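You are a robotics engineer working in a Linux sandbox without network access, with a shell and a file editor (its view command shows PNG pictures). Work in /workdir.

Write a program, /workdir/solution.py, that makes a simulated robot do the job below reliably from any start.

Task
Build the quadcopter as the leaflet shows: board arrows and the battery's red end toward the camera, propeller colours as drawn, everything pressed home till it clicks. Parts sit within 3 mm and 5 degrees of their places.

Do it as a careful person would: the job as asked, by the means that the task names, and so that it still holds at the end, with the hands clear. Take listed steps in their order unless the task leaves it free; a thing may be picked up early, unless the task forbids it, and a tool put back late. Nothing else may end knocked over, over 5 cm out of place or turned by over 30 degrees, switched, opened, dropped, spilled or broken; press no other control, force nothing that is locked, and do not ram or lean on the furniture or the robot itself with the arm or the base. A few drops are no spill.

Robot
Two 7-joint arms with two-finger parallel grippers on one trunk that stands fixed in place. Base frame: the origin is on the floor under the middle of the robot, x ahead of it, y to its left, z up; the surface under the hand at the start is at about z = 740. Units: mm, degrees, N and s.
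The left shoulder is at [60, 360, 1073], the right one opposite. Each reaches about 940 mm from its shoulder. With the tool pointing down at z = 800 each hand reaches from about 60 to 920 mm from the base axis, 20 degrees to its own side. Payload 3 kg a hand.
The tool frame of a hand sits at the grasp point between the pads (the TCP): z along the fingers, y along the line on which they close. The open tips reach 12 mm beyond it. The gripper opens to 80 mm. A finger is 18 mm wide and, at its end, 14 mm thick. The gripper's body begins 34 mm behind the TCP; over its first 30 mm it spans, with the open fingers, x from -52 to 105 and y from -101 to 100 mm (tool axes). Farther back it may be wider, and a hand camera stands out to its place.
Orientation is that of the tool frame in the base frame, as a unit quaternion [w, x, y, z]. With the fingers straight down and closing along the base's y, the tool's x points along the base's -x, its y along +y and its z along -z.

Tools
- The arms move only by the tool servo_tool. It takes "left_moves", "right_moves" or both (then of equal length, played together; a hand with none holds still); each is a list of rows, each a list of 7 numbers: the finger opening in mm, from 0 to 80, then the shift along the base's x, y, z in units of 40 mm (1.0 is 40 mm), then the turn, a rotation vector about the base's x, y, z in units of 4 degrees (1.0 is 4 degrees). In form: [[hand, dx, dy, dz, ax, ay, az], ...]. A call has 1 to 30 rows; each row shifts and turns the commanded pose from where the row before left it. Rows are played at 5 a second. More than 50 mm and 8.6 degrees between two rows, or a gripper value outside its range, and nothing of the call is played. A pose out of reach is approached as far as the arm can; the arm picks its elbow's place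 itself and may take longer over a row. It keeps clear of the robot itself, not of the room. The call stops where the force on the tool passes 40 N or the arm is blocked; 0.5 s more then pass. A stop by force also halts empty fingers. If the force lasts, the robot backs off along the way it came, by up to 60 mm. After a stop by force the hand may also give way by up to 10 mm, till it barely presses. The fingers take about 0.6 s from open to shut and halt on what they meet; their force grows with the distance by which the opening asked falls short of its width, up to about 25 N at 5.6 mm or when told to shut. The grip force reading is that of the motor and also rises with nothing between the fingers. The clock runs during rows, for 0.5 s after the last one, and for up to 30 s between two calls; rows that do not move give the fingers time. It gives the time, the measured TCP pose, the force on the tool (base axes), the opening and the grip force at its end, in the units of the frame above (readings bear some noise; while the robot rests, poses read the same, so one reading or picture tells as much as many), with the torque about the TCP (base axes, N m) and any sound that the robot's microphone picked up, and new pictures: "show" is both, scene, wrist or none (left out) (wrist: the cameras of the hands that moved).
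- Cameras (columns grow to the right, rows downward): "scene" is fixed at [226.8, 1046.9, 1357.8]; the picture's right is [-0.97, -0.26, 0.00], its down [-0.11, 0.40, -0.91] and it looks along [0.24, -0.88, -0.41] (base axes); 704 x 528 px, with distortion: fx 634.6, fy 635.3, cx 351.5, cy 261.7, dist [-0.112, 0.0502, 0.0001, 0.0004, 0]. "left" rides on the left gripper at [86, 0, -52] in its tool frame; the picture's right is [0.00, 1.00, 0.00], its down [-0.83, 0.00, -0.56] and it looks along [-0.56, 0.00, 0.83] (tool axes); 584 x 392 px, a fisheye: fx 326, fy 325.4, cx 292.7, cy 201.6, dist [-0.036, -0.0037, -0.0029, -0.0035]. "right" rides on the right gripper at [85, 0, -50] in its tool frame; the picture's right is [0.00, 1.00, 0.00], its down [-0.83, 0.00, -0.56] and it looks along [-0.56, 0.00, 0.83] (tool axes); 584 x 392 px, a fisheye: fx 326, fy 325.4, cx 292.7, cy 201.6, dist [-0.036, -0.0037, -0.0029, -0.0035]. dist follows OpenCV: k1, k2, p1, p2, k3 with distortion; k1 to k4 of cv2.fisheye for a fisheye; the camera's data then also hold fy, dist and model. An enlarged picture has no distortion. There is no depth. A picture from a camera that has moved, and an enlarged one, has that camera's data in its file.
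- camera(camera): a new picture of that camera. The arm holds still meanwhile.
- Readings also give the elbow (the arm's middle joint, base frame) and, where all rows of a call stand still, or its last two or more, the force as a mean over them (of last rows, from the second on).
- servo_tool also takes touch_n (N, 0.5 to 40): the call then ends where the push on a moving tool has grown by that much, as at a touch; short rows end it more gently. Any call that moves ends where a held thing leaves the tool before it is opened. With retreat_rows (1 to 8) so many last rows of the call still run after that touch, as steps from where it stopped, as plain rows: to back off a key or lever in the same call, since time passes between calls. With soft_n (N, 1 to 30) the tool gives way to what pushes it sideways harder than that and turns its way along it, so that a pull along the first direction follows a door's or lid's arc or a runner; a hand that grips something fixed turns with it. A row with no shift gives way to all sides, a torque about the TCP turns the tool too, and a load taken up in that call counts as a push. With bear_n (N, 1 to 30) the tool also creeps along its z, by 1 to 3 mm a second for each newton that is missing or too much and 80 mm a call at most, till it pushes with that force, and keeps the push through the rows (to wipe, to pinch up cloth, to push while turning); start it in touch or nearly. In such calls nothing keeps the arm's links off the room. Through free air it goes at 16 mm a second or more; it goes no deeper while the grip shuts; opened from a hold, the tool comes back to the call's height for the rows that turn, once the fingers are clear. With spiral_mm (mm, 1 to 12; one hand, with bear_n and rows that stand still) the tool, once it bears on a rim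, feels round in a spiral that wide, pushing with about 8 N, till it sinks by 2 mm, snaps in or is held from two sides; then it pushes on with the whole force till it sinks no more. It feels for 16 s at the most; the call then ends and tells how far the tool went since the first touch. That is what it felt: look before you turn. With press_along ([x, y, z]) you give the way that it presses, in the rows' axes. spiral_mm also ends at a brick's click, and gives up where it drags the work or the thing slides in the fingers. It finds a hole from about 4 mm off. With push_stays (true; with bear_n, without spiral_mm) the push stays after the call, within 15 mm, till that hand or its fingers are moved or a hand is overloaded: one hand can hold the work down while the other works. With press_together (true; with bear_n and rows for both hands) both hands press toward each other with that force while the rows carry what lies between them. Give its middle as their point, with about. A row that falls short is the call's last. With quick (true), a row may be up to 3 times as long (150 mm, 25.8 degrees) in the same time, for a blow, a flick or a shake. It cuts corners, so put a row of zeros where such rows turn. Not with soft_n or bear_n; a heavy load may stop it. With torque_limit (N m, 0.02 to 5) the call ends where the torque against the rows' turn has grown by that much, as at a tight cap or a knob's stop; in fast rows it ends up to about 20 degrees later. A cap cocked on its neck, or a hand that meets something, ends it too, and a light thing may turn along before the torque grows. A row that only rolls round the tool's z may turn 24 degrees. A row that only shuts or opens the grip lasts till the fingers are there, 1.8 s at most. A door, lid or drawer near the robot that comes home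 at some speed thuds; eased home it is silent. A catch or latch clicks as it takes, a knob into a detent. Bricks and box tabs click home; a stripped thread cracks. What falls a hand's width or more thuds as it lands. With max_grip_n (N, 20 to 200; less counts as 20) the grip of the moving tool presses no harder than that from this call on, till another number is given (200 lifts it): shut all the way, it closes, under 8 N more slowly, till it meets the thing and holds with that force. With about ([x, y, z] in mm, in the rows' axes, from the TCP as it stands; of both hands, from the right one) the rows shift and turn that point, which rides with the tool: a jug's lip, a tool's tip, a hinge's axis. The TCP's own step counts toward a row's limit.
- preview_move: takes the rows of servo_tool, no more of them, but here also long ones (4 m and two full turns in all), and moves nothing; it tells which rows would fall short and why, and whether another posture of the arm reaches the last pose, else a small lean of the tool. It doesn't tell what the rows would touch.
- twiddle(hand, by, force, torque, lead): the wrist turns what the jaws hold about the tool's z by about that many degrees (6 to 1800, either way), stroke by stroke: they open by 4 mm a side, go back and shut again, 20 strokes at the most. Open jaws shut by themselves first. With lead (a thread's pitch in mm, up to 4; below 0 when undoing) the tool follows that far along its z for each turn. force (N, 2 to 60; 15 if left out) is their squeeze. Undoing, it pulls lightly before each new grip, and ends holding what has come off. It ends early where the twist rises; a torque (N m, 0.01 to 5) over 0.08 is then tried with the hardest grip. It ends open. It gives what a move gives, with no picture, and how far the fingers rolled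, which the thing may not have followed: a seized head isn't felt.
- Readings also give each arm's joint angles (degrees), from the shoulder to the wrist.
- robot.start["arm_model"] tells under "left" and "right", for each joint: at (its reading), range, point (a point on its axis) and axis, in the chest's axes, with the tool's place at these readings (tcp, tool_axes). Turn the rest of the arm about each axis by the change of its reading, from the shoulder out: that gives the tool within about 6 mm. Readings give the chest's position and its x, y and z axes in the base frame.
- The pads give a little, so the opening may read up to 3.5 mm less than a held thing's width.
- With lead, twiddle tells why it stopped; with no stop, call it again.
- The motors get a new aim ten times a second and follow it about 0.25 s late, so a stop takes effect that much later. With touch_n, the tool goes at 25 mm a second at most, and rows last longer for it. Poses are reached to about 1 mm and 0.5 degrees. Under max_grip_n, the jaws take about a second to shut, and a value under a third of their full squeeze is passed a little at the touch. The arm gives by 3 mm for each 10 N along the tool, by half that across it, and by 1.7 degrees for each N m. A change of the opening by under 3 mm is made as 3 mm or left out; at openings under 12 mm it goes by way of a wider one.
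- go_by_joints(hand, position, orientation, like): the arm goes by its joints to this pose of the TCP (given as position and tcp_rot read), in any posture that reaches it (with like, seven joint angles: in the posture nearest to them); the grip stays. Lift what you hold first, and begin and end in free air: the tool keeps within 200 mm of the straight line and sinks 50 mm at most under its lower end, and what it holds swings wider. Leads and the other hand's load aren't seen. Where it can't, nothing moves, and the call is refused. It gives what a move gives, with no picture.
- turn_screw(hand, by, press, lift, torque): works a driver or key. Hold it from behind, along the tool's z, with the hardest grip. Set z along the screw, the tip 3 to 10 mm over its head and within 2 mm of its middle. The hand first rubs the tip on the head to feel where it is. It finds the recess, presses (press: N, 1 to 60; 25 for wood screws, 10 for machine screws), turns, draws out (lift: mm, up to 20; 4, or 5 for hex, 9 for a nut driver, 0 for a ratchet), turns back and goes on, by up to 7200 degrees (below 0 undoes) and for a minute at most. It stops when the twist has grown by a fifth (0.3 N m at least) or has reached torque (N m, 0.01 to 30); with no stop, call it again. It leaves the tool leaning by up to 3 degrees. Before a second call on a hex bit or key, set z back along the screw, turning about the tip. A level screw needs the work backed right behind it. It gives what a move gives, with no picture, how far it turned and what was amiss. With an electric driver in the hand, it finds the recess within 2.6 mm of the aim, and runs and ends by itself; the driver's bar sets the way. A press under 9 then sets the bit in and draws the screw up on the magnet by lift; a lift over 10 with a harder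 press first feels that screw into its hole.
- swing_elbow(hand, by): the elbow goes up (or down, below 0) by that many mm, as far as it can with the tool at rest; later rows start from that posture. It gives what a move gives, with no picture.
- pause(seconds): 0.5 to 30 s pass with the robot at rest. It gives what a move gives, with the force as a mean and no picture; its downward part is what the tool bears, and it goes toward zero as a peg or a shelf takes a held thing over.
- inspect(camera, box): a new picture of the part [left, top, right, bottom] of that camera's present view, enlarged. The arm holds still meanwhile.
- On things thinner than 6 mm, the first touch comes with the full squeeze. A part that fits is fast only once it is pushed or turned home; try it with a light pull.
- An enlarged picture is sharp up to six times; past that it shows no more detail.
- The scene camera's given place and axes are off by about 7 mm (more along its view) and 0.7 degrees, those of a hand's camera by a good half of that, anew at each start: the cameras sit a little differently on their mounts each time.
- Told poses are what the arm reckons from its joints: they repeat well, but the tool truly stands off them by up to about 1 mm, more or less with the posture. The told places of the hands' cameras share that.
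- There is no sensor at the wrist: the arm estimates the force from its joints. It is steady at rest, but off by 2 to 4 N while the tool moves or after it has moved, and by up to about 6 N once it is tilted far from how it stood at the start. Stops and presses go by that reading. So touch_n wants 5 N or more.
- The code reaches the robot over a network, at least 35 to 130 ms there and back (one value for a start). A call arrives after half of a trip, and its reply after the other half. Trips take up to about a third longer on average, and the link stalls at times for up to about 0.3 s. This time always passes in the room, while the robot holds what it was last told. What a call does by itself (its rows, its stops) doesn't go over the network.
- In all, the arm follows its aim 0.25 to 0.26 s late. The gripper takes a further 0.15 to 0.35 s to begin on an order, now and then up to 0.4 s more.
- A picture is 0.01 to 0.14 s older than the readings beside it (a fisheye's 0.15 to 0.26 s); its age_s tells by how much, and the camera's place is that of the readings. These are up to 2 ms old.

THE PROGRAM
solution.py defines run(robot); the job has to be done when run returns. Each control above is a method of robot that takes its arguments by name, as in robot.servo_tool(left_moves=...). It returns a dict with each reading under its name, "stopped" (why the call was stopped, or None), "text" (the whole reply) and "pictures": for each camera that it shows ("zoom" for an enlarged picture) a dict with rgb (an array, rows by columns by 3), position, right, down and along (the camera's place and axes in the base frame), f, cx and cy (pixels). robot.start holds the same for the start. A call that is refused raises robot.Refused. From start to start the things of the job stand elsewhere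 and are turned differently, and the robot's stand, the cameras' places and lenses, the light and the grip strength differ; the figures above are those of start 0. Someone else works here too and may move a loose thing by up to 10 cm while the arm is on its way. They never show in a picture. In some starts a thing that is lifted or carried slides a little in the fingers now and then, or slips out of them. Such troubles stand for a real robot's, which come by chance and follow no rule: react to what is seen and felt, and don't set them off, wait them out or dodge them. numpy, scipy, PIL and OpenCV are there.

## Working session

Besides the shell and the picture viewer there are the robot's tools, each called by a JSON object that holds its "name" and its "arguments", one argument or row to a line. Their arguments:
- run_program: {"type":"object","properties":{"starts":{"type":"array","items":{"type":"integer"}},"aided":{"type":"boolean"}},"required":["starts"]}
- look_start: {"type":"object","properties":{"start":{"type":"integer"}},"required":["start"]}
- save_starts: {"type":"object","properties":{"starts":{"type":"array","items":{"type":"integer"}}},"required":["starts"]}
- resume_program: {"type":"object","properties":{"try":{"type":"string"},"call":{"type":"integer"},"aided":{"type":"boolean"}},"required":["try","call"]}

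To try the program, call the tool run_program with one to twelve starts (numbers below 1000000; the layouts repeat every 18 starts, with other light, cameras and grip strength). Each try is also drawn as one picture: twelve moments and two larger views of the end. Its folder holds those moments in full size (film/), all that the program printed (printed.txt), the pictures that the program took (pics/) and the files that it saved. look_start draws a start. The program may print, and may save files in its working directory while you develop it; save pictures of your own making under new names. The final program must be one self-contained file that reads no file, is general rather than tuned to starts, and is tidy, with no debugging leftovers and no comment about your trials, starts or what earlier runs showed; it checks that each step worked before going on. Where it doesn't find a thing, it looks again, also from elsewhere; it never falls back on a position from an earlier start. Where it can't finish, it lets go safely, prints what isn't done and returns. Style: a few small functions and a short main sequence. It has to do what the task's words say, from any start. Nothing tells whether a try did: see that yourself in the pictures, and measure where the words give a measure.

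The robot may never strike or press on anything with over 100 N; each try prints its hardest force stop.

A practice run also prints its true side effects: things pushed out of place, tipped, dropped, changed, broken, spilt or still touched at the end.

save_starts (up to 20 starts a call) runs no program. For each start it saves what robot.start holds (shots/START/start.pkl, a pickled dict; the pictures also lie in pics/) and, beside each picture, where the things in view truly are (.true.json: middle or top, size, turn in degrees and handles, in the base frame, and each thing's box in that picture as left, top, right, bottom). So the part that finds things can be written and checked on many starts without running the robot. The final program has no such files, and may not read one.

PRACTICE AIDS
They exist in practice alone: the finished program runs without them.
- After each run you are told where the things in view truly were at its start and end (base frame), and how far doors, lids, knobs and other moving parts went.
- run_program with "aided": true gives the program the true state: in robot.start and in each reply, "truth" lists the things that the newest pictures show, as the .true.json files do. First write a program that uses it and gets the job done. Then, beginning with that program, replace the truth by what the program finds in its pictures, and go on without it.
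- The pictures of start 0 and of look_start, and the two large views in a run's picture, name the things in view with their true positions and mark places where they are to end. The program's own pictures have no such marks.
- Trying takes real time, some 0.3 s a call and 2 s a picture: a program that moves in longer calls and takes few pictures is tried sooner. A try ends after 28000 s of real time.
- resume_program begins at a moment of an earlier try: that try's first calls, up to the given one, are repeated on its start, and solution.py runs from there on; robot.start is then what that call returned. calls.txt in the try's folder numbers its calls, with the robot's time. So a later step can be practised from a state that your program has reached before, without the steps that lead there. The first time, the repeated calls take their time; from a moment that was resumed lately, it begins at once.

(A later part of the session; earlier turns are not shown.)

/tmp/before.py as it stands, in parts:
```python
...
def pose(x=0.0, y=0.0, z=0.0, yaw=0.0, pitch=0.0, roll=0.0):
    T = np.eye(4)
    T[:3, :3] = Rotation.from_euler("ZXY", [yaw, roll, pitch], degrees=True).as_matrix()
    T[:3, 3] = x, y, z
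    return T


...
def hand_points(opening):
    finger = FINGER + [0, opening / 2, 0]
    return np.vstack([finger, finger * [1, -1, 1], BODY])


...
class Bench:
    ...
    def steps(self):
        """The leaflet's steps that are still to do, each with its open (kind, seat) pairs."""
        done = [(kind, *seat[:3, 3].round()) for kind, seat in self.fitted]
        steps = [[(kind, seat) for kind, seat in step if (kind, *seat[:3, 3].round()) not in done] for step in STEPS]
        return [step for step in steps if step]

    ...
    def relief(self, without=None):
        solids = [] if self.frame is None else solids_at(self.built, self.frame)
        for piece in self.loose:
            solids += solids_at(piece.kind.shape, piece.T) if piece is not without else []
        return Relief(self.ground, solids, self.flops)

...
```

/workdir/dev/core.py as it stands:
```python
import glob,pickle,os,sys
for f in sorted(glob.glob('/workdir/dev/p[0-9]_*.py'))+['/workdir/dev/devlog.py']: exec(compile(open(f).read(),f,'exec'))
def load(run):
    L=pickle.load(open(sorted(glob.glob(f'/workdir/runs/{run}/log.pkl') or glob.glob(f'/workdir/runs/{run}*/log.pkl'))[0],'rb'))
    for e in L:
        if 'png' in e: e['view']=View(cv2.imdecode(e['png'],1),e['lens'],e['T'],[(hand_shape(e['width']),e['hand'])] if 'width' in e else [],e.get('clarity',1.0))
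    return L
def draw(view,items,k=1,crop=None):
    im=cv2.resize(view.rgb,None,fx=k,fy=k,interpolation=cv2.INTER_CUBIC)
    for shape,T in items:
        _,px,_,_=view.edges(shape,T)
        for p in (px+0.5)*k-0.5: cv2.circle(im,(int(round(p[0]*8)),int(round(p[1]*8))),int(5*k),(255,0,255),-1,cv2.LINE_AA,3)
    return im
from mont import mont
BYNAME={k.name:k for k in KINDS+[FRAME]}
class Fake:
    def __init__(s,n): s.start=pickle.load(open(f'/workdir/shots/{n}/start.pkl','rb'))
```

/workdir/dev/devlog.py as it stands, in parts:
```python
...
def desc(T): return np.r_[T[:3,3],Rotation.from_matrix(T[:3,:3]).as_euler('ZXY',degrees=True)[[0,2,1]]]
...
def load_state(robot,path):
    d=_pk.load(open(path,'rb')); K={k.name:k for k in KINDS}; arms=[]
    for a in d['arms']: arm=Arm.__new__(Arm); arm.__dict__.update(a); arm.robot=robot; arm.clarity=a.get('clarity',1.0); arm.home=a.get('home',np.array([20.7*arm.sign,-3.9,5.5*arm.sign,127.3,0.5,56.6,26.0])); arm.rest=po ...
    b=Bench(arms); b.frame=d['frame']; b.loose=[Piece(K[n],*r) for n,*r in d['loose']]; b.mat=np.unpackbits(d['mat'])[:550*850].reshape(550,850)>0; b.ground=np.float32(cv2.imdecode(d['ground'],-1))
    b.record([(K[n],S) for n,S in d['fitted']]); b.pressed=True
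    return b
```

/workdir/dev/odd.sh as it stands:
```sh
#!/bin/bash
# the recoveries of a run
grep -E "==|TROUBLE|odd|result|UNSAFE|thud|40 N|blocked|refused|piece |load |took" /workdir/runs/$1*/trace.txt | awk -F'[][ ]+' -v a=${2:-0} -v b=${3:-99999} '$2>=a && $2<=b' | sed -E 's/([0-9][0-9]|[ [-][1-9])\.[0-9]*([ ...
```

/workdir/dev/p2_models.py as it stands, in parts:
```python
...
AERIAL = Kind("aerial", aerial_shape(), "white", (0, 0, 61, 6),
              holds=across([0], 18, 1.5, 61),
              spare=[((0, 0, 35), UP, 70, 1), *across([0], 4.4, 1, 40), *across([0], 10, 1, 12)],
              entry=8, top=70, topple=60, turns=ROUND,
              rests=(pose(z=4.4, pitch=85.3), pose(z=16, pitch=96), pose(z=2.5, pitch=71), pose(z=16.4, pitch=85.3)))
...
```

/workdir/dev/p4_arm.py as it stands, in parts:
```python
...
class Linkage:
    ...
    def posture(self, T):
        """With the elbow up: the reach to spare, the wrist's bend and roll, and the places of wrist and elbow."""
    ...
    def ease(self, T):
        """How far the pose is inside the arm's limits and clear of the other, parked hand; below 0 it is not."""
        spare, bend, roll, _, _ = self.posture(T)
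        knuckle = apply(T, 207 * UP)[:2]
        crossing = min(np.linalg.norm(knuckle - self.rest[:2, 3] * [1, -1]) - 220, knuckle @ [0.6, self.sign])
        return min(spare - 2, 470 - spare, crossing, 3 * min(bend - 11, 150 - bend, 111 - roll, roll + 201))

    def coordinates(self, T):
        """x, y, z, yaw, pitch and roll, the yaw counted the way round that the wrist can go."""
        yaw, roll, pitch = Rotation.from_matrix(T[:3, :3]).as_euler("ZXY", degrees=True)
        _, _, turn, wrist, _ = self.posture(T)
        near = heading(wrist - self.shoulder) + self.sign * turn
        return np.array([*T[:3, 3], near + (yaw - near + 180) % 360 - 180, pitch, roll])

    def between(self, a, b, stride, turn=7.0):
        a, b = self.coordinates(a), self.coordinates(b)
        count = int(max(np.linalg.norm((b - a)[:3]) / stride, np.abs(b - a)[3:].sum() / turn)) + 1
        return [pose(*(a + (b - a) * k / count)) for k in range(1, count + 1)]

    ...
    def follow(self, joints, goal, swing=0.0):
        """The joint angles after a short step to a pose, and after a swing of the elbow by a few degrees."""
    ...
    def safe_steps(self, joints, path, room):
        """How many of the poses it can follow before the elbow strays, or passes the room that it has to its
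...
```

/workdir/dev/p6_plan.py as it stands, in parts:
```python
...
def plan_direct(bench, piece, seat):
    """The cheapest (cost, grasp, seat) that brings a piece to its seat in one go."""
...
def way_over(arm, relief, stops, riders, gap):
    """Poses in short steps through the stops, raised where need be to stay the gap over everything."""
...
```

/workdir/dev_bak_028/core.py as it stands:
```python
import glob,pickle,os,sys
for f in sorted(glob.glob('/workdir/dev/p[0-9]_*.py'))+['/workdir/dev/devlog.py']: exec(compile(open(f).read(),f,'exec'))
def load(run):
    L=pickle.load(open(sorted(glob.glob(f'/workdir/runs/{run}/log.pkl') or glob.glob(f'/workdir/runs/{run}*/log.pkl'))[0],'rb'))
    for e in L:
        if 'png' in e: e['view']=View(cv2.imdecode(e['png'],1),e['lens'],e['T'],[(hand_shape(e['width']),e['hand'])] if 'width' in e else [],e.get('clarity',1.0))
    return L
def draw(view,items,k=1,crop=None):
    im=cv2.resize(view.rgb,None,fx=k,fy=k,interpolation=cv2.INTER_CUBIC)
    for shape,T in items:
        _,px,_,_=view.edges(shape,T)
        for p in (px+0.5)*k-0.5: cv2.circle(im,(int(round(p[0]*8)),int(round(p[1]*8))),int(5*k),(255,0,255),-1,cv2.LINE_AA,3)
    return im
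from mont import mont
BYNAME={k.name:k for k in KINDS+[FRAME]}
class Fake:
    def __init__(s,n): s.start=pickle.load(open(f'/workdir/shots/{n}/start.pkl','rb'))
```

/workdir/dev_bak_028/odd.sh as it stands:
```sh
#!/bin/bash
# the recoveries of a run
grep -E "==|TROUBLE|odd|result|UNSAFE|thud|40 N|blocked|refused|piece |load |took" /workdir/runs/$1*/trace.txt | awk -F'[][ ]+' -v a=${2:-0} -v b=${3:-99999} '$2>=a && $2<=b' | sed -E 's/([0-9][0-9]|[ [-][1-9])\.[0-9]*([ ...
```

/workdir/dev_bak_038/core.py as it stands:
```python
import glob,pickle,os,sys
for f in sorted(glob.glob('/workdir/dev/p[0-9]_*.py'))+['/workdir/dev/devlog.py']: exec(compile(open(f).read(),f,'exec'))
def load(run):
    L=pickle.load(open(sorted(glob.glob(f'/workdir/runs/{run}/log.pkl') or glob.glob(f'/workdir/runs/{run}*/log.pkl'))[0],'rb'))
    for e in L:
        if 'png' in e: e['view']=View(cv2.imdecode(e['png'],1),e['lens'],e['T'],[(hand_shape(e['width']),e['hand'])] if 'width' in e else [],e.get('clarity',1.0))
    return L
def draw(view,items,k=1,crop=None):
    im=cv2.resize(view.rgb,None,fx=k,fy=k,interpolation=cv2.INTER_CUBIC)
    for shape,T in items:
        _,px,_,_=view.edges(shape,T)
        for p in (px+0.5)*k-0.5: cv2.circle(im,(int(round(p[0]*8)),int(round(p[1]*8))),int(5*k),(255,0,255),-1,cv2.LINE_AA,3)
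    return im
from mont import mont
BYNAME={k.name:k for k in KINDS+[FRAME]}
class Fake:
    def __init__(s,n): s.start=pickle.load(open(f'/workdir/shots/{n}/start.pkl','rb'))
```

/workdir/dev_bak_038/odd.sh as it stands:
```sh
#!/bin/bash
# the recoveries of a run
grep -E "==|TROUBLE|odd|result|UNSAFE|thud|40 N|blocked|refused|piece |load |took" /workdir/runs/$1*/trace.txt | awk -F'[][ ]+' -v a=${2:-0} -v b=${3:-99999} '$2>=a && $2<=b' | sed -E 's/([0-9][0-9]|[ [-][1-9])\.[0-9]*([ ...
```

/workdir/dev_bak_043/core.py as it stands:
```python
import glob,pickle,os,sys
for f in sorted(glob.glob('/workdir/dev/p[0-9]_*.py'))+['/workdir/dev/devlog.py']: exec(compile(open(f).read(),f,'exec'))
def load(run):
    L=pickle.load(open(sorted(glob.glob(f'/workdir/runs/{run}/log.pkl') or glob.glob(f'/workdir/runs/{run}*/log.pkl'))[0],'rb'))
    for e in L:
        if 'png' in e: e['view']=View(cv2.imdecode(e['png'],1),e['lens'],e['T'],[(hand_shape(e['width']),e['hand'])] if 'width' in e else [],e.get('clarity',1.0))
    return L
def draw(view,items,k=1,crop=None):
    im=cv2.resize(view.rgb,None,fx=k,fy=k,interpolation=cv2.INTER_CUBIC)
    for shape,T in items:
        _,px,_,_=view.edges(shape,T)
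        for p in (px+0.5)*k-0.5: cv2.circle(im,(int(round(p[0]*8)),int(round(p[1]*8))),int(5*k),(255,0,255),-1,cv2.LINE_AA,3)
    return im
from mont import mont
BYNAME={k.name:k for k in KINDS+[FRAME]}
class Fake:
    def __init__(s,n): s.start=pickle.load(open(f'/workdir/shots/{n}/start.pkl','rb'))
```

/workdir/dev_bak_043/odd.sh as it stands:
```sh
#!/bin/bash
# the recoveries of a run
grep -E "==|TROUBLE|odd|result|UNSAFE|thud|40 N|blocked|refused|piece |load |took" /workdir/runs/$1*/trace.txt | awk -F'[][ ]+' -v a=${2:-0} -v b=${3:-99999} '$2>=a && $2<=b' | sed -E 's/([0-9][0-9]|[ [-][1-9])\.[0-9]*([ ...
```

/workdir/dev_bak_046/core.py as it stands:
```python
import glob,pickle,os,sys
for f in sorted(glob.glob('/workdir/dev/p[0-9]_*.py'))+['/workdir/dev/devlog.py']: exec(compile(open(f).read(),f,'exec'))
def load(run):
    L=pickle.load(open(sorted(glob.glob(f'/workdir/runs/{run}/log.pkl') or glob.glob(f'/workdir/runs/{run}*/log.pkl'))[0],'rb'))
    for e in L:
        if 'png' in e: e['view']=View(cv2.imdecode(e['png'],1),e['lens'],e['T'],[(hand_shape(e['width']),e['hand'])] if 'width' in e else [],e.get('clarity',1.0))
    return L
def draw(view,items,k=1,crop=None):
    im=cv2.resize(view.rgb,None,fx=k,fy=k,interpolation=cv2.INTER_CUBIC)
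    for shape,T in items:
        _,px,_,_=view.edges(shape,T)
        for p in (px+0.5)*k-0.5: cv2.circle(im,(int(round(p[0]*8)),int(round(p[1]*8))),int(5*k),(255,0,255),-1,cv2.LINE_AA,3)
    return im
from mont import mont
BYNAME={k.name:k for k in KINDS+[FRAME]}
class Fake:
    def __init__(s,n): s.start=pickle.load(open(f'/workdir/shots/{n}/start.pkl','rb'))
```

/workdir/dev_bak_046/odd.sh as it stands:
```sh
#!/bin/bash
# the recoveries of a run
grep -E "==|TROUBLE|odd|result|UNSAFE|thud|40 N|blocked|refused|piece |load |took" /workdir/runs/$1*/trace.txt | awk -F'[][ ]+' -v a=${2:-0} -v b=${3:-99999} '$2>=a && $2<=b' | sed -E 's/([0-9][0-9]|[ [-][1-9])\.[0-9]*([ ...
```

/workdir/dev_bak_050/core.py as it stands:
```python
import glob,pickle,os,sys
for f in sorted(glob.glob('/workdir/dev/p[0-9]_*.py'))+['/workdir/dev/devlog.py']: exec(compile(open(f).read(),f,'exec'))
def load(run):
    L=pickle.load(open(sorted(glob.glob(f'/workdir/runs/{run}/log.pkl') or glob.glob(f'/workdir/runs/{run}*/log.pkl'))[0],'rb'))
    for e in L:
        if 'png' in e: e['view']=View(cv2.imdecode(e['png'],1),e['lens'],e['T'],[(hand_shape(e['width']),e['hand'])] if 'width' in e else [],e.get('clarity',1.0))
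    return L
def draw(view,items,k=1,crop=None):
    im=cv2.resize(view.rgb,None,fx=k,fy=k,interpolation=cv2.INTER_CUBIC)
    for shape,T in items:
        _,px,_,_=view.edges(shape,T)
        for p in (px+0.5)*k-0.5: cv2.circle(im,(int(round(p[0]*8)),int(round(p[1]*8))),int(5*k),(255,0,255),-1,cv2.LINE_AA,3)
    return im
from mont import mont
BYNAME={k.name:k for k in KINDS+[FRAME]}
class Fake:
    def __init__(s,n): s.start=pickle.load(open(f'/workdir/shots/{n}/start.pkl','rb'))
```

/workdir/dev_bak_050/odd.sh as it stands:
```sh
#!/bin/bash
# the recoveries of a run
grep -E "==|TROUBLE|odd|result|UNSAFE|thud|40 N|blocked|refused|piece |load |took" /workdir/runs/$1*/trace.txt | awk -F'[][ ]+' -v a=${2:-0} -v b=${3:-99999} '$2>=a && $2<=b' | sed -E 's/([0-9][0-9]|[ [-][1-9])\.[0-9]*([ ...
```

{"name": "run_program", "arguments": {
  "starts": [2014,2018,2021,2012]
}}

```text
start 2014: the program ran to its end; ended at 707 s after 503 calls; force stops 0; side effects: quad aerial is still touched; picture: runs/052_start2014/film.png
truly, at the start (base frame, mm): quadcopter frame middle [682.0, 68.0, 760.0], turned -80.0 degrees; green motor board middle [757.0, -278.0, 745.0], turned 124.0 degrees; purple flight board middle [434.0, 178.0, 745.0], turned 102.0 degrees; black camera middle [498.0, 1.0, 751.0], turned -141.0 degrees; yellow flight battery middle [702.0, 372.0, 750.0], turned 63.0 degrees; red canopy middle [457.0, -183.0, 755.0], turned 122.0 degrees; white aerial middle [497.0, 137.0, 747.0], turned 3.0 degrees; quadcopter motor middle [455.0, 240.0, 754.0], turned 30.0 degrees; quadcopter motor middle [565.0, 263.0, 754.0], turned 157.0 degrees; quadcopter motor middle [539.0, 192.0, 754.0], turned -177.0 degrees; quadcopter motor middle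 [436.0, 25.0, 754.0], turned 157.0 degrees; orange propeller middle [611.0, -140.0, 768.0], turned -80.0 degrees; orange propeller middle [492.0, 377.0, 768.0], turned -99.0 degrees; blue propeller middle [665.0, -134.0, 768.0], turned -81.0 degrees; blue propeller middle [547.0, 373.0, 768.0], turned -96.0 degrees; long peg board middle [547.0, 373.0, 755.0], turned -94.0 degrees
truly, at the end (base frame, mm): quadcopter frame middle [680.0, 65.0, 760.0], turned -80.0 degrees; green motor board middle [686.0, 32.0, 761.0], turned -80.0 degrees; purple flight board middle [686.0, 32.0, 771.0], turned -80.0 degrees; black camera middle [695.0, -19.0, 767.0], turned -80.0 degrees; yellow flight battery middle [674.0, 100.0, 767.0], turned -80.0 degrees; red canopy middle [686.0, 32.0, 772.0], turned -80.0 degrees; white aerial middle [548.0, 135.0, 930.0], turned 125.0 degrees; quadcopter motor middle [774.0, 1.0, 771.0], turned 153.0 degrees; quadcopter motor middle [587.0, 121.0, 771.0], turned 157.0 degrees; quadcopter motor middle [749.0, 149.0, 771.0], turned -119.0 degrees; quadcopter motor middle [613.0, -27.0, 771.0], turned 149.0 degrees; orange propeller middle [611.0, -140.0, 768.0], turned -80.0 degrees; orange propeller middle [492.0, 377.0, 768.0], turned -99.0 degrees; blue propeller middle [665.0, -134.0, 768.0], turned -81.0 degrees; blue propeller middle [547.0, 373.0, 768.0], turned -96.0 degrees; long peg board middle [547.0, 373.0, 755.0], turned -94.0 degrees
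Trouble: the green board has moved
Trouble: the hand does not get there
Trouble: the hand does not get there
Trouble: the hand does not get there
Trouble: the hand does not get there
Trouble: the hand does not get there
Trouble: the hand does not get there
Trouble: the hand does not get there
Trouble: the hand does not get there
Trouble: the hand does not get there
Trouble: the hand does not get there
Trouble: the hand does not get there
Trouble: the hand does not get there
Trouble: the hand does not get there
Trouble: the hand does not get there
Trouble: the hand does not get there
Trouble: the hand does not get there
Trouble: the hand does not get there
Trouble: the hand does not get there
Trouble: the hand does not get there
Trouble: the hand does not get there
Not done: aerial not fitted, orange propeller not fitted, blue propeller not fitted, orange propeller not fitted, blue propeller not fitted
cpu 95

start 2018: the program ran to its end; ended at 880 s after 564 calls; force stops 1, the hardest at 40 N; side effects: none; picture: runs/052_start2018/film.png
truly, at the start (base frame, mm): quadcopter frame middle [657.0, 54.0, 760.0], turned -91.0 degrees; green motor board middle [549.0, -87.0, 745.0], turned -84.0 degrees; purple flight board middle [615.0, -196.0, 745.0], turned 134.0 degrees; black camera middle [512.0, -262.0, 751.0], turned -114.0 degrees; yellow flight battery middle [547.0, 227.0, 750.0], turned -38.0 degrees; red canopy middle [709.0, -343.0, 755.0], turned 11.0 degrees; white aerial middle [801.0, 83.0, 747.0], turned 176.0 degrees; quadcopter motor middle [504.0, 67.0, 754.0], turned -150.0 degrees; quadcopter motor middle [510.0, 156.0, 754.0], turned 94.0 degrees; quadcopter motor middle [456.0, -35.0, 754.0], turned -58.0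 degrees; quadcopter motor middle [549.0, 304.0, 754.0], turned 67.0 degrees; orange propeller middle [719.0, -148.0, 768.0], turned -96.0 degrees; orange propeller middle [674.0, 304.0, 768.0], turned -100.0 degrees; blue propeller middle [773.0, -158.0, 768.0], turned -97.0 degrees; blue propeller middle [728.0, 300.0, 768.0], turned -97.0 degrees; long peg board middle [728.0, 300.0, 755.0], turned -95.0 degrees
truly, at the end (base frame, mm): quadcopter frame middle [655.0, 54.0, 760.0], turned -89.0 degrees; green motor board middle [656.0, 20.0, 761.0], turned -89.0 degrees; purple flight board middle [655.0, 20.0, 771.0], turned -89.0 degrees; black camera middle [657.0, -31.0, 767.0], turned -89.0 degrees; yellow flight battery middle [654.0, 90.0, 767.0], turned -89.0 degrees; red canopy middle [655.0, 20.0, 772.0], turned 91.0 degrees; white aerial middle [653.0, 141.0, 793.0], turned 126.0 degrees; quadcopter motor middle [738.0, -23.0, 771.0], turned -158.0 degrees; quadcopter motor middle [575.0, -27.0, 771.0], turned 90.0 degrees; quadcopter motor middle [571.0, 123.0, 771.0], turned -42.0 degrees; quadcopter motor middle [735.0, 127.0, 771.0], turned 78.0 degrees; orange propeller middle [738.0, -23.0, 781.0], turned -90.0 degrees; orange propeller middle [571.0, 123.0, 781.0], turned -88.0 degrees; blue propeller middle [575.0, -27.0, 781.0], turned -89.0 degrees; blue propeller middle [735.0, 127.0, 781.0], turned -89.0 degrees; blue receiver box middle [649.0, 471.0, 748.0], turned 8.0 degrees
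Trouble: the blue propeller sits askew in the fingers
The quadcopter is built.
cpu 142

start 2021: the program ran to its end; ended at 839 s after 553 calls; force stops 0; side effects: none; picture: runs/052_start2021/film.png
truly, at the start (base frame, mm): quadcopter frame middle [641.0, -48.0, 760.0], turned -95.0 degrees; green motor board middle [609.0, -198.0, 745.0], turned 26.0 degrees; purple flight board middle [624.0, -288.0, 745.0], turned -14.0 degrees; black camera middle [795.0, -62.0, 751.0], turned 28.0 degrees; yellow flight battery middle [554.0, 125.0, 750.0], turned 2.0 degrees; red canopy middle [794.0, -174.0, 755.0], turned -83.0 degrees; white aerial middle [532.0, 252.0, 747.0], turned 114.0 degrees; quadcopter motor middle [496.0, 24.0, 754.0], turned 77.0 degrees; quadcopter motor middle [696.0, 115.0, 754.0], turned 147.0 degrees; quadcopter motor middle [546.0, -246.0, 754.0], turned 174.0 degrees; quadcopter motor middle [487.0, -26.0, 754.0], turned 13.0 degrees; orange propeller middle [705.0, -311.0, 768.0], turned -86.0 degrees; orange propeller middle [679.0, 238.0, 768.0], turned -107.0 degrees; blue propeller middle [760.0, -311.0, 768.0], turned -87.0 degrees; blue propeller middle [733.0, 227.0, 768.0], turned -104.0 degrees; short peg board middle [732.0, -311.0, 755.0], turned -90.0 degrees
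truly, at the end (base frame, mm): quadcopter frame middle [638.0, -44.0, 760.0], turned -96.0 degrees; green motor board middle [634.0, -77.0, 761.0], turned -96.0 degrees; purple flight board middle [634.0, -78.0, 771.0], turned -96.0 degrees; black camera middle [629.0, -129.0, 767.0], turned -96.0 degrees; yellow flight battery middle [641.0, -8.0, 767.0], turned -96.0 degrees; red canopy middle [634.0, -78.0, 772.0], turned -96.0 degrees; white aerial middle [646.0, 43.0, 793.0], turned 90.0 degrees; quadcopter motor middle [712.0, -130.0, 771.0], turned 64.0 degrees; quadcopter motor middle [726.0, 19.0, 771.0], turned 138.0 degrees; quadcopter motor middle [548.0, -114.0, 771.0], turned 179.0 degrees; quadcopter motor middle [563.0, 35.0, 771.0], turned 23.0 degrees; orange propeller middle [712.0, -130.0, 781.0], turned -96.0 degrees; orange propeller middle [563.0, 35.0, 781.0], turned -95.0 degrees; blue propeller middle [548.0, -114.0, 781.0], turned -95.0 degrees; blue propeller middle [726.0, 19.0, 781.0], turned -95.0 degrees; brown mailer right front ear middle [521.0, 550.0, 741.0], turned to -0.0 degrees (shut 90.0, open 0.0)
truly, parts that move: brown mailer right front ear turns from 90 (shut) to 0 (open) degrees: -0 at the start, -0 to -0 on the way, -0 at the end
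The quadcopter is built.
cpu 135

start 2012: the program ran to its end; ended at 1167 s after 700 calls; force stops 0; side effects: none; picture: runs/052_start2012/film.png
truly, at the start (base frame, mm): quadcopter frame middle [633.0, -55.0, 760.0], turned 171.0 degrees; green motor board middle [515.0, -237.0, 745.0], turned 29.0 degrees; purple flight board middle [563.0, -524.0, 745.0], turned 0.0 degrees; black camera middle [554.0, -301.0, 751.0], turned -165.0 degrees; yellow flight battery middle [807.0, -127.0, 750.0], turned 148.0 degrees; red canopy middle [569.0, -383.0, 755.0], turned 165.0 degrees; white aerial middle [865.0, 185.0, 754.0], turned 37.0 degrees; quadcopter motor middle [587.0, -229.0, 754.0], turned 135.0 degrees; quadcopter motor middle [600.0, 217.0, 754.0], turned -42.0 degrees; quadcopter motor middle [643.0, -244.0, 754.0], turned 2.0 degrees; quadcopter motor middle [801.0, 52.0, 754.0], turned 165.0 degrees; orange propeller middle [709.0, -317.0, 768.0], turned -94.0 degrees; orange propeller middle [724.0, 236.0, 768.0], turned -109.0 degrees; blue propeller middle [764.0, -324.0, 768.0], turned -95.0 degrees; blue propeller middle [777.0, 223.0, 768.0], turned -106.0 degrees; short peg board middle [737.0, -320.0, 755.0], turned -98.0 degrees
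truly, at the end (base frame, mm): quadcopter frame middle [635.0, -56.0, 760.0], turned 168.0 degrees; purple flight board middle [602.0, -49.0, 771.0], turned 168.0 degrees; black camera middle [551.0, -39.0, 767.0], turned 168.0 degrees; yellow flight battery middle [670.0, -63.0, 767.0], turned 168.0 degrees; red canopy middle [602.0, -49.0, 772.0], turned 168.0 degrees; white aerial middle [720.0, -73.0, 793.0], turned 124.0 degrees; quadcopter motor middle [688.0, -150.0, 771.0], turned 136.0 degrees; quadcopter motor middle [541.0, -120.0, 771.0], turned -74.0 degrees; quadcopter motor middle [721.0, 10.0, 771.0], turned 11.0 degrees; quadcopter motor middle [574.0, 40.0, 771.0], turned 106.0 degrees; orange propeller middle [541.0, -120.0, 781.0], turned 168.0 degrees; orange propeller middle [721.0, 10.0, 781.0], turned -9.0 degrees; blue propeller middle [688.0, -150.0, 781.0], turned 169.0 degrees; blue propeller middle [574.0, 40.0, 781.0], turned -11.0 degrees; brown mailer right front ear middle [521.0, 551.0, 741.0], turned to -0.0 degrees (shut 90.0, open 0.0); brown mailer right inner wall middle [599.0, 481.0, 741.0], turned to -0.0 degrees (shut 90.0, open 0.0)
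truly, parts that move: brown mailer right front ear turns from 90 (shut) to 0 (open) degrees: -0 at the start, -0 to -0 on the way, -0 at the end; brown mailer right inner wall turns from 90 (shut) to 0 (open) degrees: -0 at the start, -0 to -0 on the way, -0 at the end
Trouble: something is in the way of the fingers
Trouble: something is in the way of the fingers
Trouble: the hand was stopped on its way
Trouble: something is in the way of the fingers
Trouble: something is in the way of the fingers
Trouble: something is in the way of the fingers
Trouble: something is in the way of the fingers
Trouble: something is in the way of the fingers
The quadcopter is built.
cpu 179
```

```bash
cd /workdir/dev; cp /workdir/dev_bak_050/final_050.py /workdir/solution.py; grep -n "== aerial" ../runs/052_start2014/trace.txt; awk '/== aerial/{f=1} f' ../runs/052_start2014/trace.txt | head -60 | sed -E 's/  +/ /g' | cut -c1-330
```

```text
251:[385   578s] == aerial 140 left [488.31 162.58 756.65 109.2   27.    -0.24] [ 668.55  157.98  821.63 -100.45  -58.34   -0.01]
[385 578s] == aerial 140 left [488.31 162.58 756.65 109.2 27. -0.24] [ 668.55 157.98 821.63 -100.45 -58.34 -0.01]
[387 585s] piece aerial 0.87 [ 0.58 -0.35 0.46 0.16 0.24 -0.07]
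[394 595s] took 16.7 18.0
[396 604s] walk left 41 20 9 [610.7 159.41 836.78 -33.19 -30.73 0.01] [ 1.9 28.8 10.5 134. -31.9 -12.6 9.5] [ 6.98 29.87 1.27 128.37 -62.04 -13.57 39.11]
[397 605s] swing left [ 2.77 28.9 9.04 133.54 -35.47 -12.91 13.07] [ 1.7 28.9 10.7 133.9 -31.9 -12.5 9.5] [ 0.3 0.1 -0.3]
[398 606s] swing left [ 3.88 29.09 6.81 132.39 -42.7 -13.02 19.98] [ 1.7 28.9 10.7 133.9 -31.9 -12.5 9.5] [ 0.3 0.1 -0.2]
[399 608s] swing left [ 4.92 29.32 4.81 131.13 -49.48 -13.15 26.57] [ 1.7 28.9 10.7 133.9 -31.9 -12.6 9.5] [ 0.3 0.1 -0.3]
[400 609s] swing left [ 5.93 29.58 3. 129.79 -55.87 -13.33 32.89] [ 4.3 29.5 5. 130.2 -53.5 -12.6 30.1] [ 0.4 -0.7 -0.1]
[401 610s] swing left [ 6.98 29.87 1.27 128.37 -62.04 -13.57 39.11] [ 4.4 29.5 4.9 130.2 -53.4 -12.7 30.1] [ 0.5 -0.4 -0.2]
[402 611s] walk left 4 19 1 [613.86 159.58 837.13 -37.08 -32.34 -0.01] [ 2.2 31.2 5.1 127.6 -63.3 -15.1 34.8] [ 4.06 31.37 2.88 126.44 -67.4 -15.71 39.35]
[403 612s] swing left [ 4.06 31.37 2.88 126.44 -67.4 -15.71 39.35] [ 2.1 31.2 5.3 127.6 -63.3 -15. 34.8] [ 0. -0.5 0.2]
[404 612s] walk left 3 18 1 [617.33 159.27 837.8 -41.09 -34.06 0.04] [ -2.5 33. 8.7 125.9 -67.3 -16.6 32.7] [ 0.32 33.06 5.54 124.38 -72.18 -17.46 38.69]
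[405 613s] swing left [ 0.32 33.06 5.54 124.38 -72.18 -17.46 38.69] [ -0.9 33. 6.8 124.9 -70.4 -17.1 36.4] [0.5 0.4 0.3]
[406 615s] walk left 5 14 1 [630.74 158.48 838.97 -56.86 -40.35 0.05] [ -13.5 43.3 17.7 108. -109.2 -23.3 55.5] [ -16.96 44.46 21.96 106.59 -115.66 -21.39 60.3 ]
[407 616s] swing left [ -16.96 44.46 21.96 106.59 -115.66 -21.39 60.3 ] [ -14.9 43.6 19.2 107.7 -111.1 -22.4 56.8] [0.1 0.7 0.3]
[408 617s] walk left 1 13 1 [634.32 158.16 839.2 -60.86 -42.1 0.05] [ -13.6 45.9 17.5 103.8 -113.3 -27. 55.9] [ -17.23 47.05 22.3 102.54 -120.19 -24.98 61.13]
[409 618s] swing left [ -17.23 47.05 22.3 102.54 -120.19 -24.98 61.13] [ -15.2 46.4 19.6 103.3 -116. -26. 58. ] [ 0.3 -0.3 0.1]
[409 618s] UNSAFE left 1 1 13 [634.2 157.2 838.9 -60.87 -42.11 0.01] [ 668.6 157.38 850.07 -100.39 -58.2 0.09] [ -15.2 46.4 19.6 103.3 -116. -26. 58. ]
[410 619s] l {} d miss [ -5.29 -24.34 -7.66] F [-2.9 -1. 1. ] w 16.7 []
[410 619s] TROUBLE the hand does not get there [668.6 157.38]
[411 621s] l {} d miss [-0.38 -1.86 -0.74] F [-3.2 -1.6 -0.9] w 16.7 []
[411 621s] UNTWINE left [642.3 157.3 875.7 -73.3 -47.67 0.98] [ -28.7 58.1 43.9 87.2 -160.9 -33.2 85.6]
[412 622s] l {} d miss [-47.36 -1.93 -43.47] F [-3.2 -1.5 -0.9] w 16.7 []
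[412 622s] swing refused
[413 623s] UNSAFE left 0 0 34 [642.3 157.3 875.7 -73.3 -47.67 0.98] [ 503.91 50.69 770.72 -160.81 27.38 -0.02] [ -28.7 58.1 43.9 87.2 -161. -33.2 85.6]
[414 624s] l {} d miss [-180.26 -49.99 1.36] F [-0.8 -0.3 1. ] w 16.7 []
[415 625s] l {} d miss [-190.39 -54.34 17.58] F [-1.8 -0.4 1.1] w 16.7 []
[415 625s] TROUBLE the hand does not get there [503.91 50.69]
[415 625s] UNTWINE left [638.1 154.9 873.9 -74.2 -46.44 1.37] [ -27.5 57.1 43. 87.6 -161.3 -33.3 86. ]
[416 626s] l {} d miss [-32.42 -3.29 -30.54] F [-1.8 0.3 1.1] w 16.7 []
[416 626s] swing refused
[417 627s] UNSAFE left 0 0 34 [635.9 154.1 895.4 -73.71 -46.55 1.86] [ 473.91 80.69 770.72 -160.81 27.38 -0.02] [ -29.4 54.9 46. 89.3 -163.9 -32.9 89.7]
[418 629s] l {} d miss [-198.64 -10.69 14.18] F [-1.7 -0.4 1.9] w 16.7 []
[419 629s] l {} d miss [-208.7 -15.63 29.96] F [-1. -0.7 0.4] w 16.7 []
[419 629s] TROUBLE the hand does not get there [473.91 80.69]
[419 629s] UNTWINE left [630.8 151.8 893.3 -74.75 -45.74 2.49] [ -29. 54.2 45.6 90.2 -164.3 -32.6 89.3]
[420 631s] l {} d miss [-16.75 -3.36 -17.03] F [-1.1 -0.8 0.3] w 16.7 []
[420 631s] swing refused
[421 632s] UNSAFE left 0 0 26 [628.7 150.8 915.9 -74.23 -45.79 3.07] [ 488.13 64.97 770.72 -115.81 27.38 -0.02] [ -29.6 50.9 46.1 91.8 -162.6 -32.9 89.7]
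[422 633s] l {} d miss [-186.79 87.07 66.34] F [-0.4 -0.9 1.9] w 16.7 []
[422 633s] TROUBLE the hand does not get there [488.13 64.97]
[422 633s] UNTWINE left [625.5 148.9 915.5 -74.75 -44.64 3.34] [ -28.6 49.7 45.2 92.4 -162.9 -32.8 90.3]
[423 634s] l {} d miss [-9.72 -1.88 -9.11] F [-0.9 -0.7 1.3] w 16.7 []
[423 634s] swing refused
[424 635s] UNSAFE left 0 0 26 [624.4 148.9 926.7 -74.21 -44.59 3.39] [ 518.13 4.97 770.72 -115.81 27.38 -0.02] [ -28.8 48. 45.2 93. -162. -33.1 90.8]
[425 636s] l {} d miss [-224.02 31.51 59.2 ] F [-1.6 -0.9 0.3] w 16.7 []
[425 636s] TROUBLE the hand does not get there [518.13 4.97]
[425 636s] UNTWINE left [621.3 145.8 926.3 -74.86 -43.6 3.51] [ -27.7 47.2 44.5 93.2 -162.3 -33.2 91.5]
[426 638s] l {} d miss [-0.75 -1.59 -1.09] F [-2.3 -0.8 0.8] w 16.7 []
[426 638s] swing refused
[427 639s] UNSAFE left 0 0 34 [619.9 145.3 938.6 -74.2 -43.8 4.01] [ 473.91 50.69 770.72 -160.81 27.38 -0.02] [ -28.2 45.2 44.8 94.3 -161.3 -33.1 91.6]
[428 640s] l {} d miss [-216.73 -41.41 51.06] F [-2.2 -0.8 0.8] w 16.7 []
[429 641s] l {} d miss [-222.99 -41.11 70.52] F [-2.5 -1.2 0.6] w 16.7 []
[429 641s] TROUBLE the hand does not get there [473.91 50.69]
[429 641s] UNTWINE left [616.8 143.9 935.9 -75.28 -42.94 4.55] [ -27.6 44.8 44.4 94.7 -161.7 -33.1 91.3]
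[430 642s] swing refused
[431 644s] UNSAFE left 0 0 26 [616.7 143.9 940.2 -75.28 -42.94 4.55] [ 488.13 34.97 770.72 -115.81 27.38 -0.02] [ -27.5 44.4 44.3 94.6 -161.4 -33.4 91.4]
[432 645s] l {} d miss [-212.4 66.84 80.77] F [-1.5 -0.7 1.3] w 16.7 []
[432 645s] TROUBLE the hand does not get there [488.13 34.97]
[432 645s] UNTWINE left [614.3 142.2 940.1 -75.2 -42.49 4.65] [ -27.1 43.7 44. 95.2 -161.4 -33.1 91.8]
```

```bash
cd /workdir/dev; ./odd.sh 052_start2012 | grep -vE "load|took|result" | tail -60; echo; ./odd.sh 052_start2018 | grep -B6 -A8 -E "TROUBLE|40 N"
```

```text
[125] piece camera 0.93 [1 -0.54 -0.11 -0.22 -0.04 -0.02]
[154] == battery 15 right [806 -125 761 148 12 0.09] [668 -62 777 170 11 0.04]
[156] piece battery 0.98 [0.52 1 0.1 -0.06 -0.01 -0.09]
[189] == canopy 26 right [571 -384 761 -15 12 -0.22] [601 -50 777 -9 11 -0.05]
[191] piece canopy 0.93 [1 1 -0.44 0.21 0.01 -0.18]
[226] == motor 0 left [600 216 759 -59 0. 0.06] [544 -125 776 -88 -0.06 -0.14]
[229] piece motor 0.92 [0.75 -0.35 -0.2 -9 -0.07 -0.15]
[261] == motor 0 right [644 -244 759 60 0. -0.09] [716 14 776 71 0.1 0.09]
[264] piece motor 0.92 [-1 0.13 -0.13 0.71 0.06 0.05]
[298] == motor 1 right [589 -229 759 67 0. -0.1 ] [691 -149 776 71 0.12 0.01]
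[300] piece motor 0.91 [-0.97 0.8 -0.04 0.65 0.06 0.06]
[336] == motor 11 left [801 52 761 -32 -12 0.03] [570 38 777 -89 -12 -0.09]
[339] piece motor 0.89 [-0.45 -0.59 -0.05 10 0.08 0.01]
[375] == aerial 107 left [838 186 767 177 27 0.56] [718 -68 822 -71 -44 0.02]
[377] piece aerial 0.81 [0.31 -0.05 -0.23 -0.47 -0.11 0.06]
[381] TROUBLE something is in the way of the fingers [839 186]
[384] piece blue propeller 0.88 [-0.42 -0.58 0.25 -0.25 0.13 0.02]
[386] == relay aerial 114 left [839 186 766 -2 -12 -0.22] [591 145 765 -92 -12 -0.22] lean 14 14
[388] piece aerial 0.81 [0.78 0.63 0. -0.07 0.12 -0.06]
[392] TROUBLE something is in the way of the fingers [839 185]
[395] piece blue propeller 0.88 [-0. -0.49 -0.02 0.12 -0.01 0. ]
[397] == relay aerial 173 left [886 184 756 177 21 0.16] [541 137 755 -122 21 0.16] lean 14 14
[399] piece aerial 0.85 [0.75 -0.11 0.08 -0.06 0.11 0.01]
[411] == aerial 78 left [515 97 766 -122 33 0.16] [718 -68 822 -71 -37 0.02]
[413] piece aerial 0.87 [-3 1 -3 -0.11 14 -0.06]
[413] == relay aerial 144 right [519 100 755 57 12 -0.04] [507 138 755 27 12 -0.04] lean 0 0
[416] piece aerial 0.9 [0.03 -0.33 0.33 -0.07 0.04 -0.06]
[426] == aerial 112 left [505 137 756 -152 40 0.04] [717 -65 822 -71 -45 0.02]
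[429] piece aerial 0.9 [-0.1 -0.43 -0.06 -0.09 0.16 0.39]
[466] == blue propeller 16 right [765 -323 778 74 -0. -0.04] [573 40 790 157 -0.09 0.1 ]
[469] piece blue propeller 0.91 [-1 2 -0.27 0.09 -0.15 0.01]
[477] TROUBLE the hand was stopped on its way [725 -251]
[480] piece orange propeller 0.91 [-0.88 1 0.04 -0.08 -0.09 0.09]
[486] odd blue propeller 0.83 [756 -294 752 -142 -0.15 -0.42]
[486] == blue propeller 16 right [756 -294 766 31 0. 0.4 ] [573 40 790 162 -0.18 0.1 ]
[488] piece blue propeller 0.83 [0.31 -0.04 0.14 0.11 0.06 0.04]
[491] TROUBLE something is in the way of the fingers [755 -294]
[494] piece orange propeller 0.91 [-0.04 -0.08 0.06 -0.06 -0.01 0.01]
[500] odd blue propeller 0.85 [756 -294 752 -142 -0.16 -0.58]
[500] == blue propeller 51 right [757 -294 768 -153 -12 -0.54] [573 39 792 157 -11 0.1 ]
[502] piece blue propeller 0.89 [-0.29 0.2 0.03 0.06 -0.04 0.03]
[507] TROUBLE something is in the way of the fingers [757 -294]
[510] piece orange propeller 0.91 [0.48 -0.33 0.06 0.06 -0.01 -0. ]
[512] == blue propeller 17 left [778 221 778 -117 0. 0.04] [573 40 790 -22 0.03 -0.1 ]
[515] piece blue propeller 0.89 [0.52 0.97 -0.36 -0.01 -0.02 0.05]
[550] == orange propeller 17 right [710 -317 778 97 0. 0.02] [541 -120 790 -0.22 0.05 0.01]
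[553] piece orange propeller 0.91 [-0.31 0.15 -0.36 -0.06 -0.03 0.02]
[585] == blue propeller 43 right [756 -294 766 31 0. 0.03] [687 -150 790 62 0.19 0.02]
[587] piece blue propeller 0.84 [0.03 -0.45 -0.1 -0.01 0.05 -0.04]
[590] TROUBLE something is in the way of the fingers [756 -294]
[594] == orange propeller 44 left [724 236 778 -98 0. -0.02] [720 10 790 -80 -0.14 -0.09]
[597] piece orange propeller 0.87 [-0.18 -0.43 0.21 -0.03 0.1 -0.07]
[636] == blue propeller 43 right [756 -294 766 31 0. 0.03] [688 -149 791 62 0.05 -0.21]
[639] piece blue propeller 0.83 [0.31 0.04 0.02 0.01 0.04 -0.04]
[642] TROUBLE something is in the way of the fingers [757 -294]
[646] == relay blue propeller 68 right [757 -294 766 -153 0. -0.04] [589 150 754 86 0. -0.04] lean 0 0
[648] piece blue propeller 0.85 [-0.21 0.15 0.22 -0.03 0.19 0.02]
[653] TROUBLE something is in the way of the fingers [757 -294]
[657] == blue propeller 122 right [756 -295 769 -149 33 -0.03] [686 -148 794 162 33 -0. ]
[659] piece blue propeller 0.86 [-0.2 -0.06 0.19 -0.06 0.12 0.01]

[376] load aerial 0.82 [0.16 -0.07 -0.01 -0.07 -0.3 -0.1 ]
[394] result aerial clicked True 0 0
[394] == blue propeller 12 right [771 -156 778 71 0. -0.08] [570 -25 790 79 0.01 0.04]
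[397] piece blue propeller 0.87 [-0.4 -2 0.13 0.13 -0.1 0.04]
[402] took 13 15.0
[404] load blue propeller 0.4 [4 -0.5 -2 -1 -11 -3]
[404] TROUBLE the blue propeller sits askew in the fingers [571 -24]
[407] load blue propeller 0.78 [0.06 0.9 -0.12 -4 0.31 -0.64]
[415] == orange propeller 14 right [717 -147 778 89 0. -0.06] [736 -25 790 96 -0.05 0.05]
[417] piece orange propeller 0.86 [-0.56 -2 0.1 0.15 -0.13 0.1 ]
[422] took 13 15.0
[424] load orange propeller 0.77 [-0.07 0.91 0.17 -0.02 0.04 0.27]
[427] load orange propeller 0.76 [-0.01 0.05 -0.01 0. -0. 0.07]
[447] result orange propeller clicked True 0 0
[447] == blue propeller 13 right [558 -119 754 83 0. -0.06] [574 -26 790 79 0.08 0.02]
```

```bash
cd /workdir/dev; ls ../runs/052_start2014/state_*; cat > h1.py <<'E'
from core import *
b=load_state(None,'/workdir/runs/052_start2014/state_385.pkl'); arm=b.arms[0]
piece=next(p for p in b.loose if p.kind is AERIAL); seat=b.steps()[0][0][1]
cost,grasp,seat=plan_direct(b,piece,seat); print(cost,desc(piece.T@grasp.G),desc(b.frame@seat@grasp.G))
b.loose.remove(piece); relief=b.relief()
start=pose(z=18)@piece.T@grasp.G; goal=pose(z=AERIAL.entry+20)@b.frame@seat@grasp.G
q=arm.joints
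for T in arm.between(arm.T,start,10,2): q=arm.follow(q,T)
print('q0',q,'range',arm.range.T)
arm.aim=start; riders=[hand_points(17),grasp.load()]
for pull, upright in ((0, False), (0.3, False), (0.6, False), (0.1, True)):
    ends = [pose(*arm.coordinates(T)[:4]) if upright else T for T in (arm.aim, goal)]
    inner = [pose(*pull * ([440, 60 * arm.sign] - T[:2, 3])) @ T for T in ends if pull]
    path = way_over(arm, relief, [arm.aim, *inner, goal], riders, 12)
    print(pull,upright,len(path),'top',max(T[2,3] for T in path),'ease',min(map(arm.ease,path)),'safe',arm.safe_steps(q,path,arm.room),arm.safe_steps(q,path,np.inf))
    j=q
    for k,T in enumerate(path):
        j=arm.follow(j,T)
        if k%8==0 or k==len(path)-1: print('    ',desc(T)[:5].round(),round(arm.ease(T)),round(arm.posture(T)[1]),j.round())
E
python3 h1.py
```

```text
../runs/052_start2014/state_110.pkl
../runs/052_start2014/state_147.pkl
../runs/052_start2014/state_177.pkl
../runs/052_start2014/state_214.pkl
../runs/052_start2014/state_251.pkl
../runs/052_start2014/state_286.pkl
../runs/052_start2014/state_321.pkl
../runs/052_start2014/state_350.pkl
../runs/052_start2014/state_385.pkl
../runs/052_start2014/state_70.pkl
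../runs/052_start2014/state_76.pkl
139.7860680867333 [488.31 162.58 756.65 109.2   27.    -0.24] [ 668.55  157.98  821.63 -100.45  -58.34   -0.01]
q0 [ 11.97  25.09  15.06 137.32  94.32  12.69  41.46] range [[-164.  -99. -164.    6. -164.  -33. -209.]
 [ 164.   99.  164.  174.  164.  179.  119.]]
0 False 107 top 849.6262258285954 ease -18.476430311186903 safe 81 81
     [488. 163. 794. 109.  27.] 22 18 [ 12.  22.  15. 139.  90.  13.  47.]
     [502. 162. 799.  93.  21.] 28 20 [ 17.  21.   8. 139.  57.  18.  63.]
     [516. 162. 805.  78.  14.] 38 24 [ 23.  21.   0. 137.  36.  24.  67.]
     [529. 162. 811.  62.   8.] 45 26 [ 27.  22.  -4. 134.  21.  27.  66.]
     [543. 161. 817.  46.   1.] 45 26 [ 31.  22.  -8. 132.   9.  26.  61.]
     [556. 161. 822.  30.  -5.] 35 23 [ 33.  22. -10. 132.  -1.  22.  55.]
     [570. 160. 827.  14. -12.] 16 16 [ 34.  23. -12. 134. -10.  15.  46.]
     [584. 160. 831.  -2. -18.] -11 7 [ 32.  24. -12. 135. -16.   5.  36.]
     [597. 160. 834. -17. -25.] -14 6 [ 22.  25.  -5. 136. -23.  -6.  24.]
     [611. 159. 837. -33. -31.] 7 13 [  3.  29.   9. 134. -35. -13.  13.]
     [624. 159. 838. -49. -37.] 17 17 [-24.  39.  31. 128. -55. -12.   4.]
     [638. 159. 839. -65. -44.] 61 31 [-51.  64.  58. 123. -62.   7. -23.]
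     [652. 158. 844. -81. -50.] 110 48 [-59.  84.  70. 117. -53.  28. -53.]
     [665. 158. 850. -96. -57.] 151 65 [-58.  95.  77. 106. -43.  49. -74.]
     [ 669.  158.  850. -100.  -58.] 137 69 [-56.  96.  79. 102. -41.  54. -79.]
0.3 False 118 top 861.2414488876217 ease -91.53133965627276 safe 87 87
     [488. 163. 792. 109.  27.] 22 18 [ 12.  22.  15. 139.  90.  13.  47.]
     [479. 132. 797. 101.  24.] 19 17 [ 16.  21.  15. 140.  75.  13.  58.]
     [488. 131. 802.  85.  17.] 28 20 [ 23.  20.   6. 140.  47.  19.  69.]
     [498. 131. 808.  70.  11.] 37 23 [ 28.  20.  -1. 137.  29.  23.  71.]
     [507. 131. 814.  54.   4.] 41 25 [ 33.  20.  -5. 136.  15.  25.  68.]
     [517. 131. 820.  38.  -2.] 37 23 [ 36.  20.  -8. 136.   3.  23.  63.]
     [526. 130. 825.  22.  -8.] 24 19 [ 39.  20. -12. 137.  -8.  18.  57.]
     [536. 130. 829.   6. -15.] 2 12 [ 40.  20. -15. 139. -18.   9.  51.]
     [545. 130. 832.  -9. -21.] -12 7 [ 40.  22. -18. 141. -27.  -2.  42.]
     [555. 130. 835. -25. -28.] 9 14 [ 33.  24. -15. 141. -36. -15.  32.]
     [564. 129. 838. -41. -34.] 7 13 [ 21.  28.  -9. 137. -51. -25.  27.]
     [574. 129. 851. -57. -41.] 31 21 [  9.  33.  -3. 127. -76. -33.  31.]
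     [583. 129. 861. -73. -47.] 76 36 [  -6.   41.    9.  112. -102.  -33.   39.]
     [593. 129. 861. -89. -54.] 125 53 [ -17.   56.   25.   90. -133.  -33.   54.]
     [ 620.  137.  861. -100.  -58.] 165 66 [ -19.   73.   39.   60. -159.  -33.   67.]
     [ 669.  158.  850. -100.  -58.] 137 69 [ -14.   90.   49.   18. -156.  -33.   58.]
0.6 False 128 top 860.6123976975359 ease -124.80258734355291 safe 82 82
     [488. 163. 792. 109.  27.] 22 18 [ 12.  22.  15. 139.  90.  13.  47.]
     [460. 101. 794. 107.  26.] 13 15 [ 17.  23.  20. 138.  94.   8.  49.]
     [465. 101. 800.  91.  20.] 19 17 [ 23.  21.  12. 141.  58.  14.  69.]
     [471. 101. 806.  76.  13.] 29 21 [ 30.  20.   3. 140.  36.  20.  74.]
     [476. 101. 812.  60.   7.] 36 23 [ 35.  19.  -3. 138.  20.  23.  74.]
     [482. 100. 818.  44.   0.] 36 23 [ 39.  19.  -7. 138.   7.  23.  70.]
     [487. 100. 823.  28.  -6.] 28 20 [ 43.  18. -10. 139.  -6.  20.  66.]
     [493. 100. 827.  12. -12.] 12 15 [ 46.  18. -15. 141. -18.  13.  62.]
     [498. 100. 831.  -4. -19.] -8 8 [ 51.  19. -23. 144. -31.   2.  58.]
     [504. 100. 834. -19. -25.] 4 12 [ 57.  23. -33. 145. -41. -13.  52.]
     [509. 100. 837. -35. -32.] 19 17 [ 56.  28. -37. 144. -47. -29.  42.]
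     [514. 100. 838. -51. -38.] -77 -15 [ 43.  32. -29. 141. -54. -33.  29.]
     [520.  99. 839. -67. -45.] -119 -29 [ 11.  34.  -3. 134. -70. -33.  17.]
     [525.  99. 845. -83. -51.] 98 44 [ -12.   45.   19.  118. -104.  -33.   28.]
     [531.  99. 850. -98. -58.] 143 59 [ -19.   58.   31.   96. -137.  -33.   47.]
     [ 600.  129.  861. -100.  -58.] 162 65 [ -21.   71.   40.   69. -158.  -33.   66.]
     [ 669.  158.  850. -100.  -58.] 137 69 [ -14.   89.   49.   21. -158.  -33.   60.]
0.1 True 215 top 849.6262258285954 ease -71.03402989989081 safe 215 215
     [488. 163. 792. 109.  27.] 22 18 [ 12.  22.  15. 139.  90.  13.  47.]
     [488. 162. 794.  88.  25.] 42 25 [ 13.  21.  11. 140.  65.  22.  50.]
     [488. 161. 795.  68.  24.] 62 32 [ 14.  21.   7. 138.  47.  30.  46.]
     [487. 161. 797.  47.  22.] 80 38 [ 16.  22.   5. 134.  33.  37.  39.]
     [487. 160. 798.  26.  21.] 93 42 [ 17.  23.   4. 132.  21.  41.  30.]
     [487. 160. 800.   6.  19.] 100 44 [ 18.  24.   4. 130.  11.  44.  19.]
     [487. 159. 801. -15.  18.] 101 45 [ 19.  24.   5. 130.   1.  44.   8.]
     [486. 158. 802. -36.  16.] 95 43 [ 20.  23.   6. 131.  -7.  43.  -4.]
     [486. 158. 804. -57.  15.] 83 39 [ 20.  22.   7. 133. -15.  39. -17.]
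     [486. 157. 805. -77.  13.] 68 34 [ 19.  20.   8. 136. -23.  35. -31.]
     [486. 157. 807. -98.  11.] 51 28 [ 17.  19.   9. 138. -29.  29. -46.]
     [ 485.  156.  808. -119.   10.] 35 23 [ 14.  19.  11. 140. -34.  24. -63.]
     [ 485.  155.  810. -139.    8.] 20 18 [  9.  18.  14. 142. -37.  20. -82.]
     [ 485.  155.  811. -160.    7.] 10 14 [   2.   19.   19.  143.  -37.   18. -104.]
     [484. 154. 812. 179.   5.] 7 13 [  -5.   19.   26.  143.  -36.   17. -127.]
     [484. 154. 814. 158.   4.] 12 15 [ -13.   21.   33.  143.  -36.   19. -150.]
     [484. 153. 815. 138.   2.] 9 18 [ -19.   23.   39.  142.  -37.   22. -170.]
     [484. 153. 816. 117.   1.] -51 20 [ -23.   24.   44.  140.  -39.   26. -189.]
     [499. 152. 817. 123.   0.] -31 22 [ -21.   25.   42.  138.  -38.   28. -185.]
     [523. 151. 829. 145.   0.] 32 26 [ -18.   25.   39.  134.  -32.   30. -168.]
     [547. 151. 829. 168.   0.] 50 28 [ -13.   26.   34.  130.  -29.   31. -149.]
     [ 571.  150.  818. -170.    0.] 52 28 [  -8.   29.   28.  125.  -26.   31. -130.]
     [ 595.  149.  829. -148.    0.] 62 32 [  -4.   29.   25.  121.  -22.   34. -112.]
     [ 619.  149.  840. -126.    0.] 72 35 [ -0.  30.  21. 117. -17.  37. -93.]
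     [ 643.  148.  850. -103.    0.] 82 38 [  4.  31.  17. 112. -13.  39. -75.]
     [ 653.  151.  850. -100.  -19.] 90 41 [-12.  35.  29. 111.   5.  37. -92.]
     [ 662.  155.  850. -100.  -42.] 133 55 [ -28.   45.   42.  108.   20.   41. -110.]
     [ 669.  158.  850. -100.  -58.] 137 69 [ -35.   55.   48.  103.   27.   49. -119.]
```

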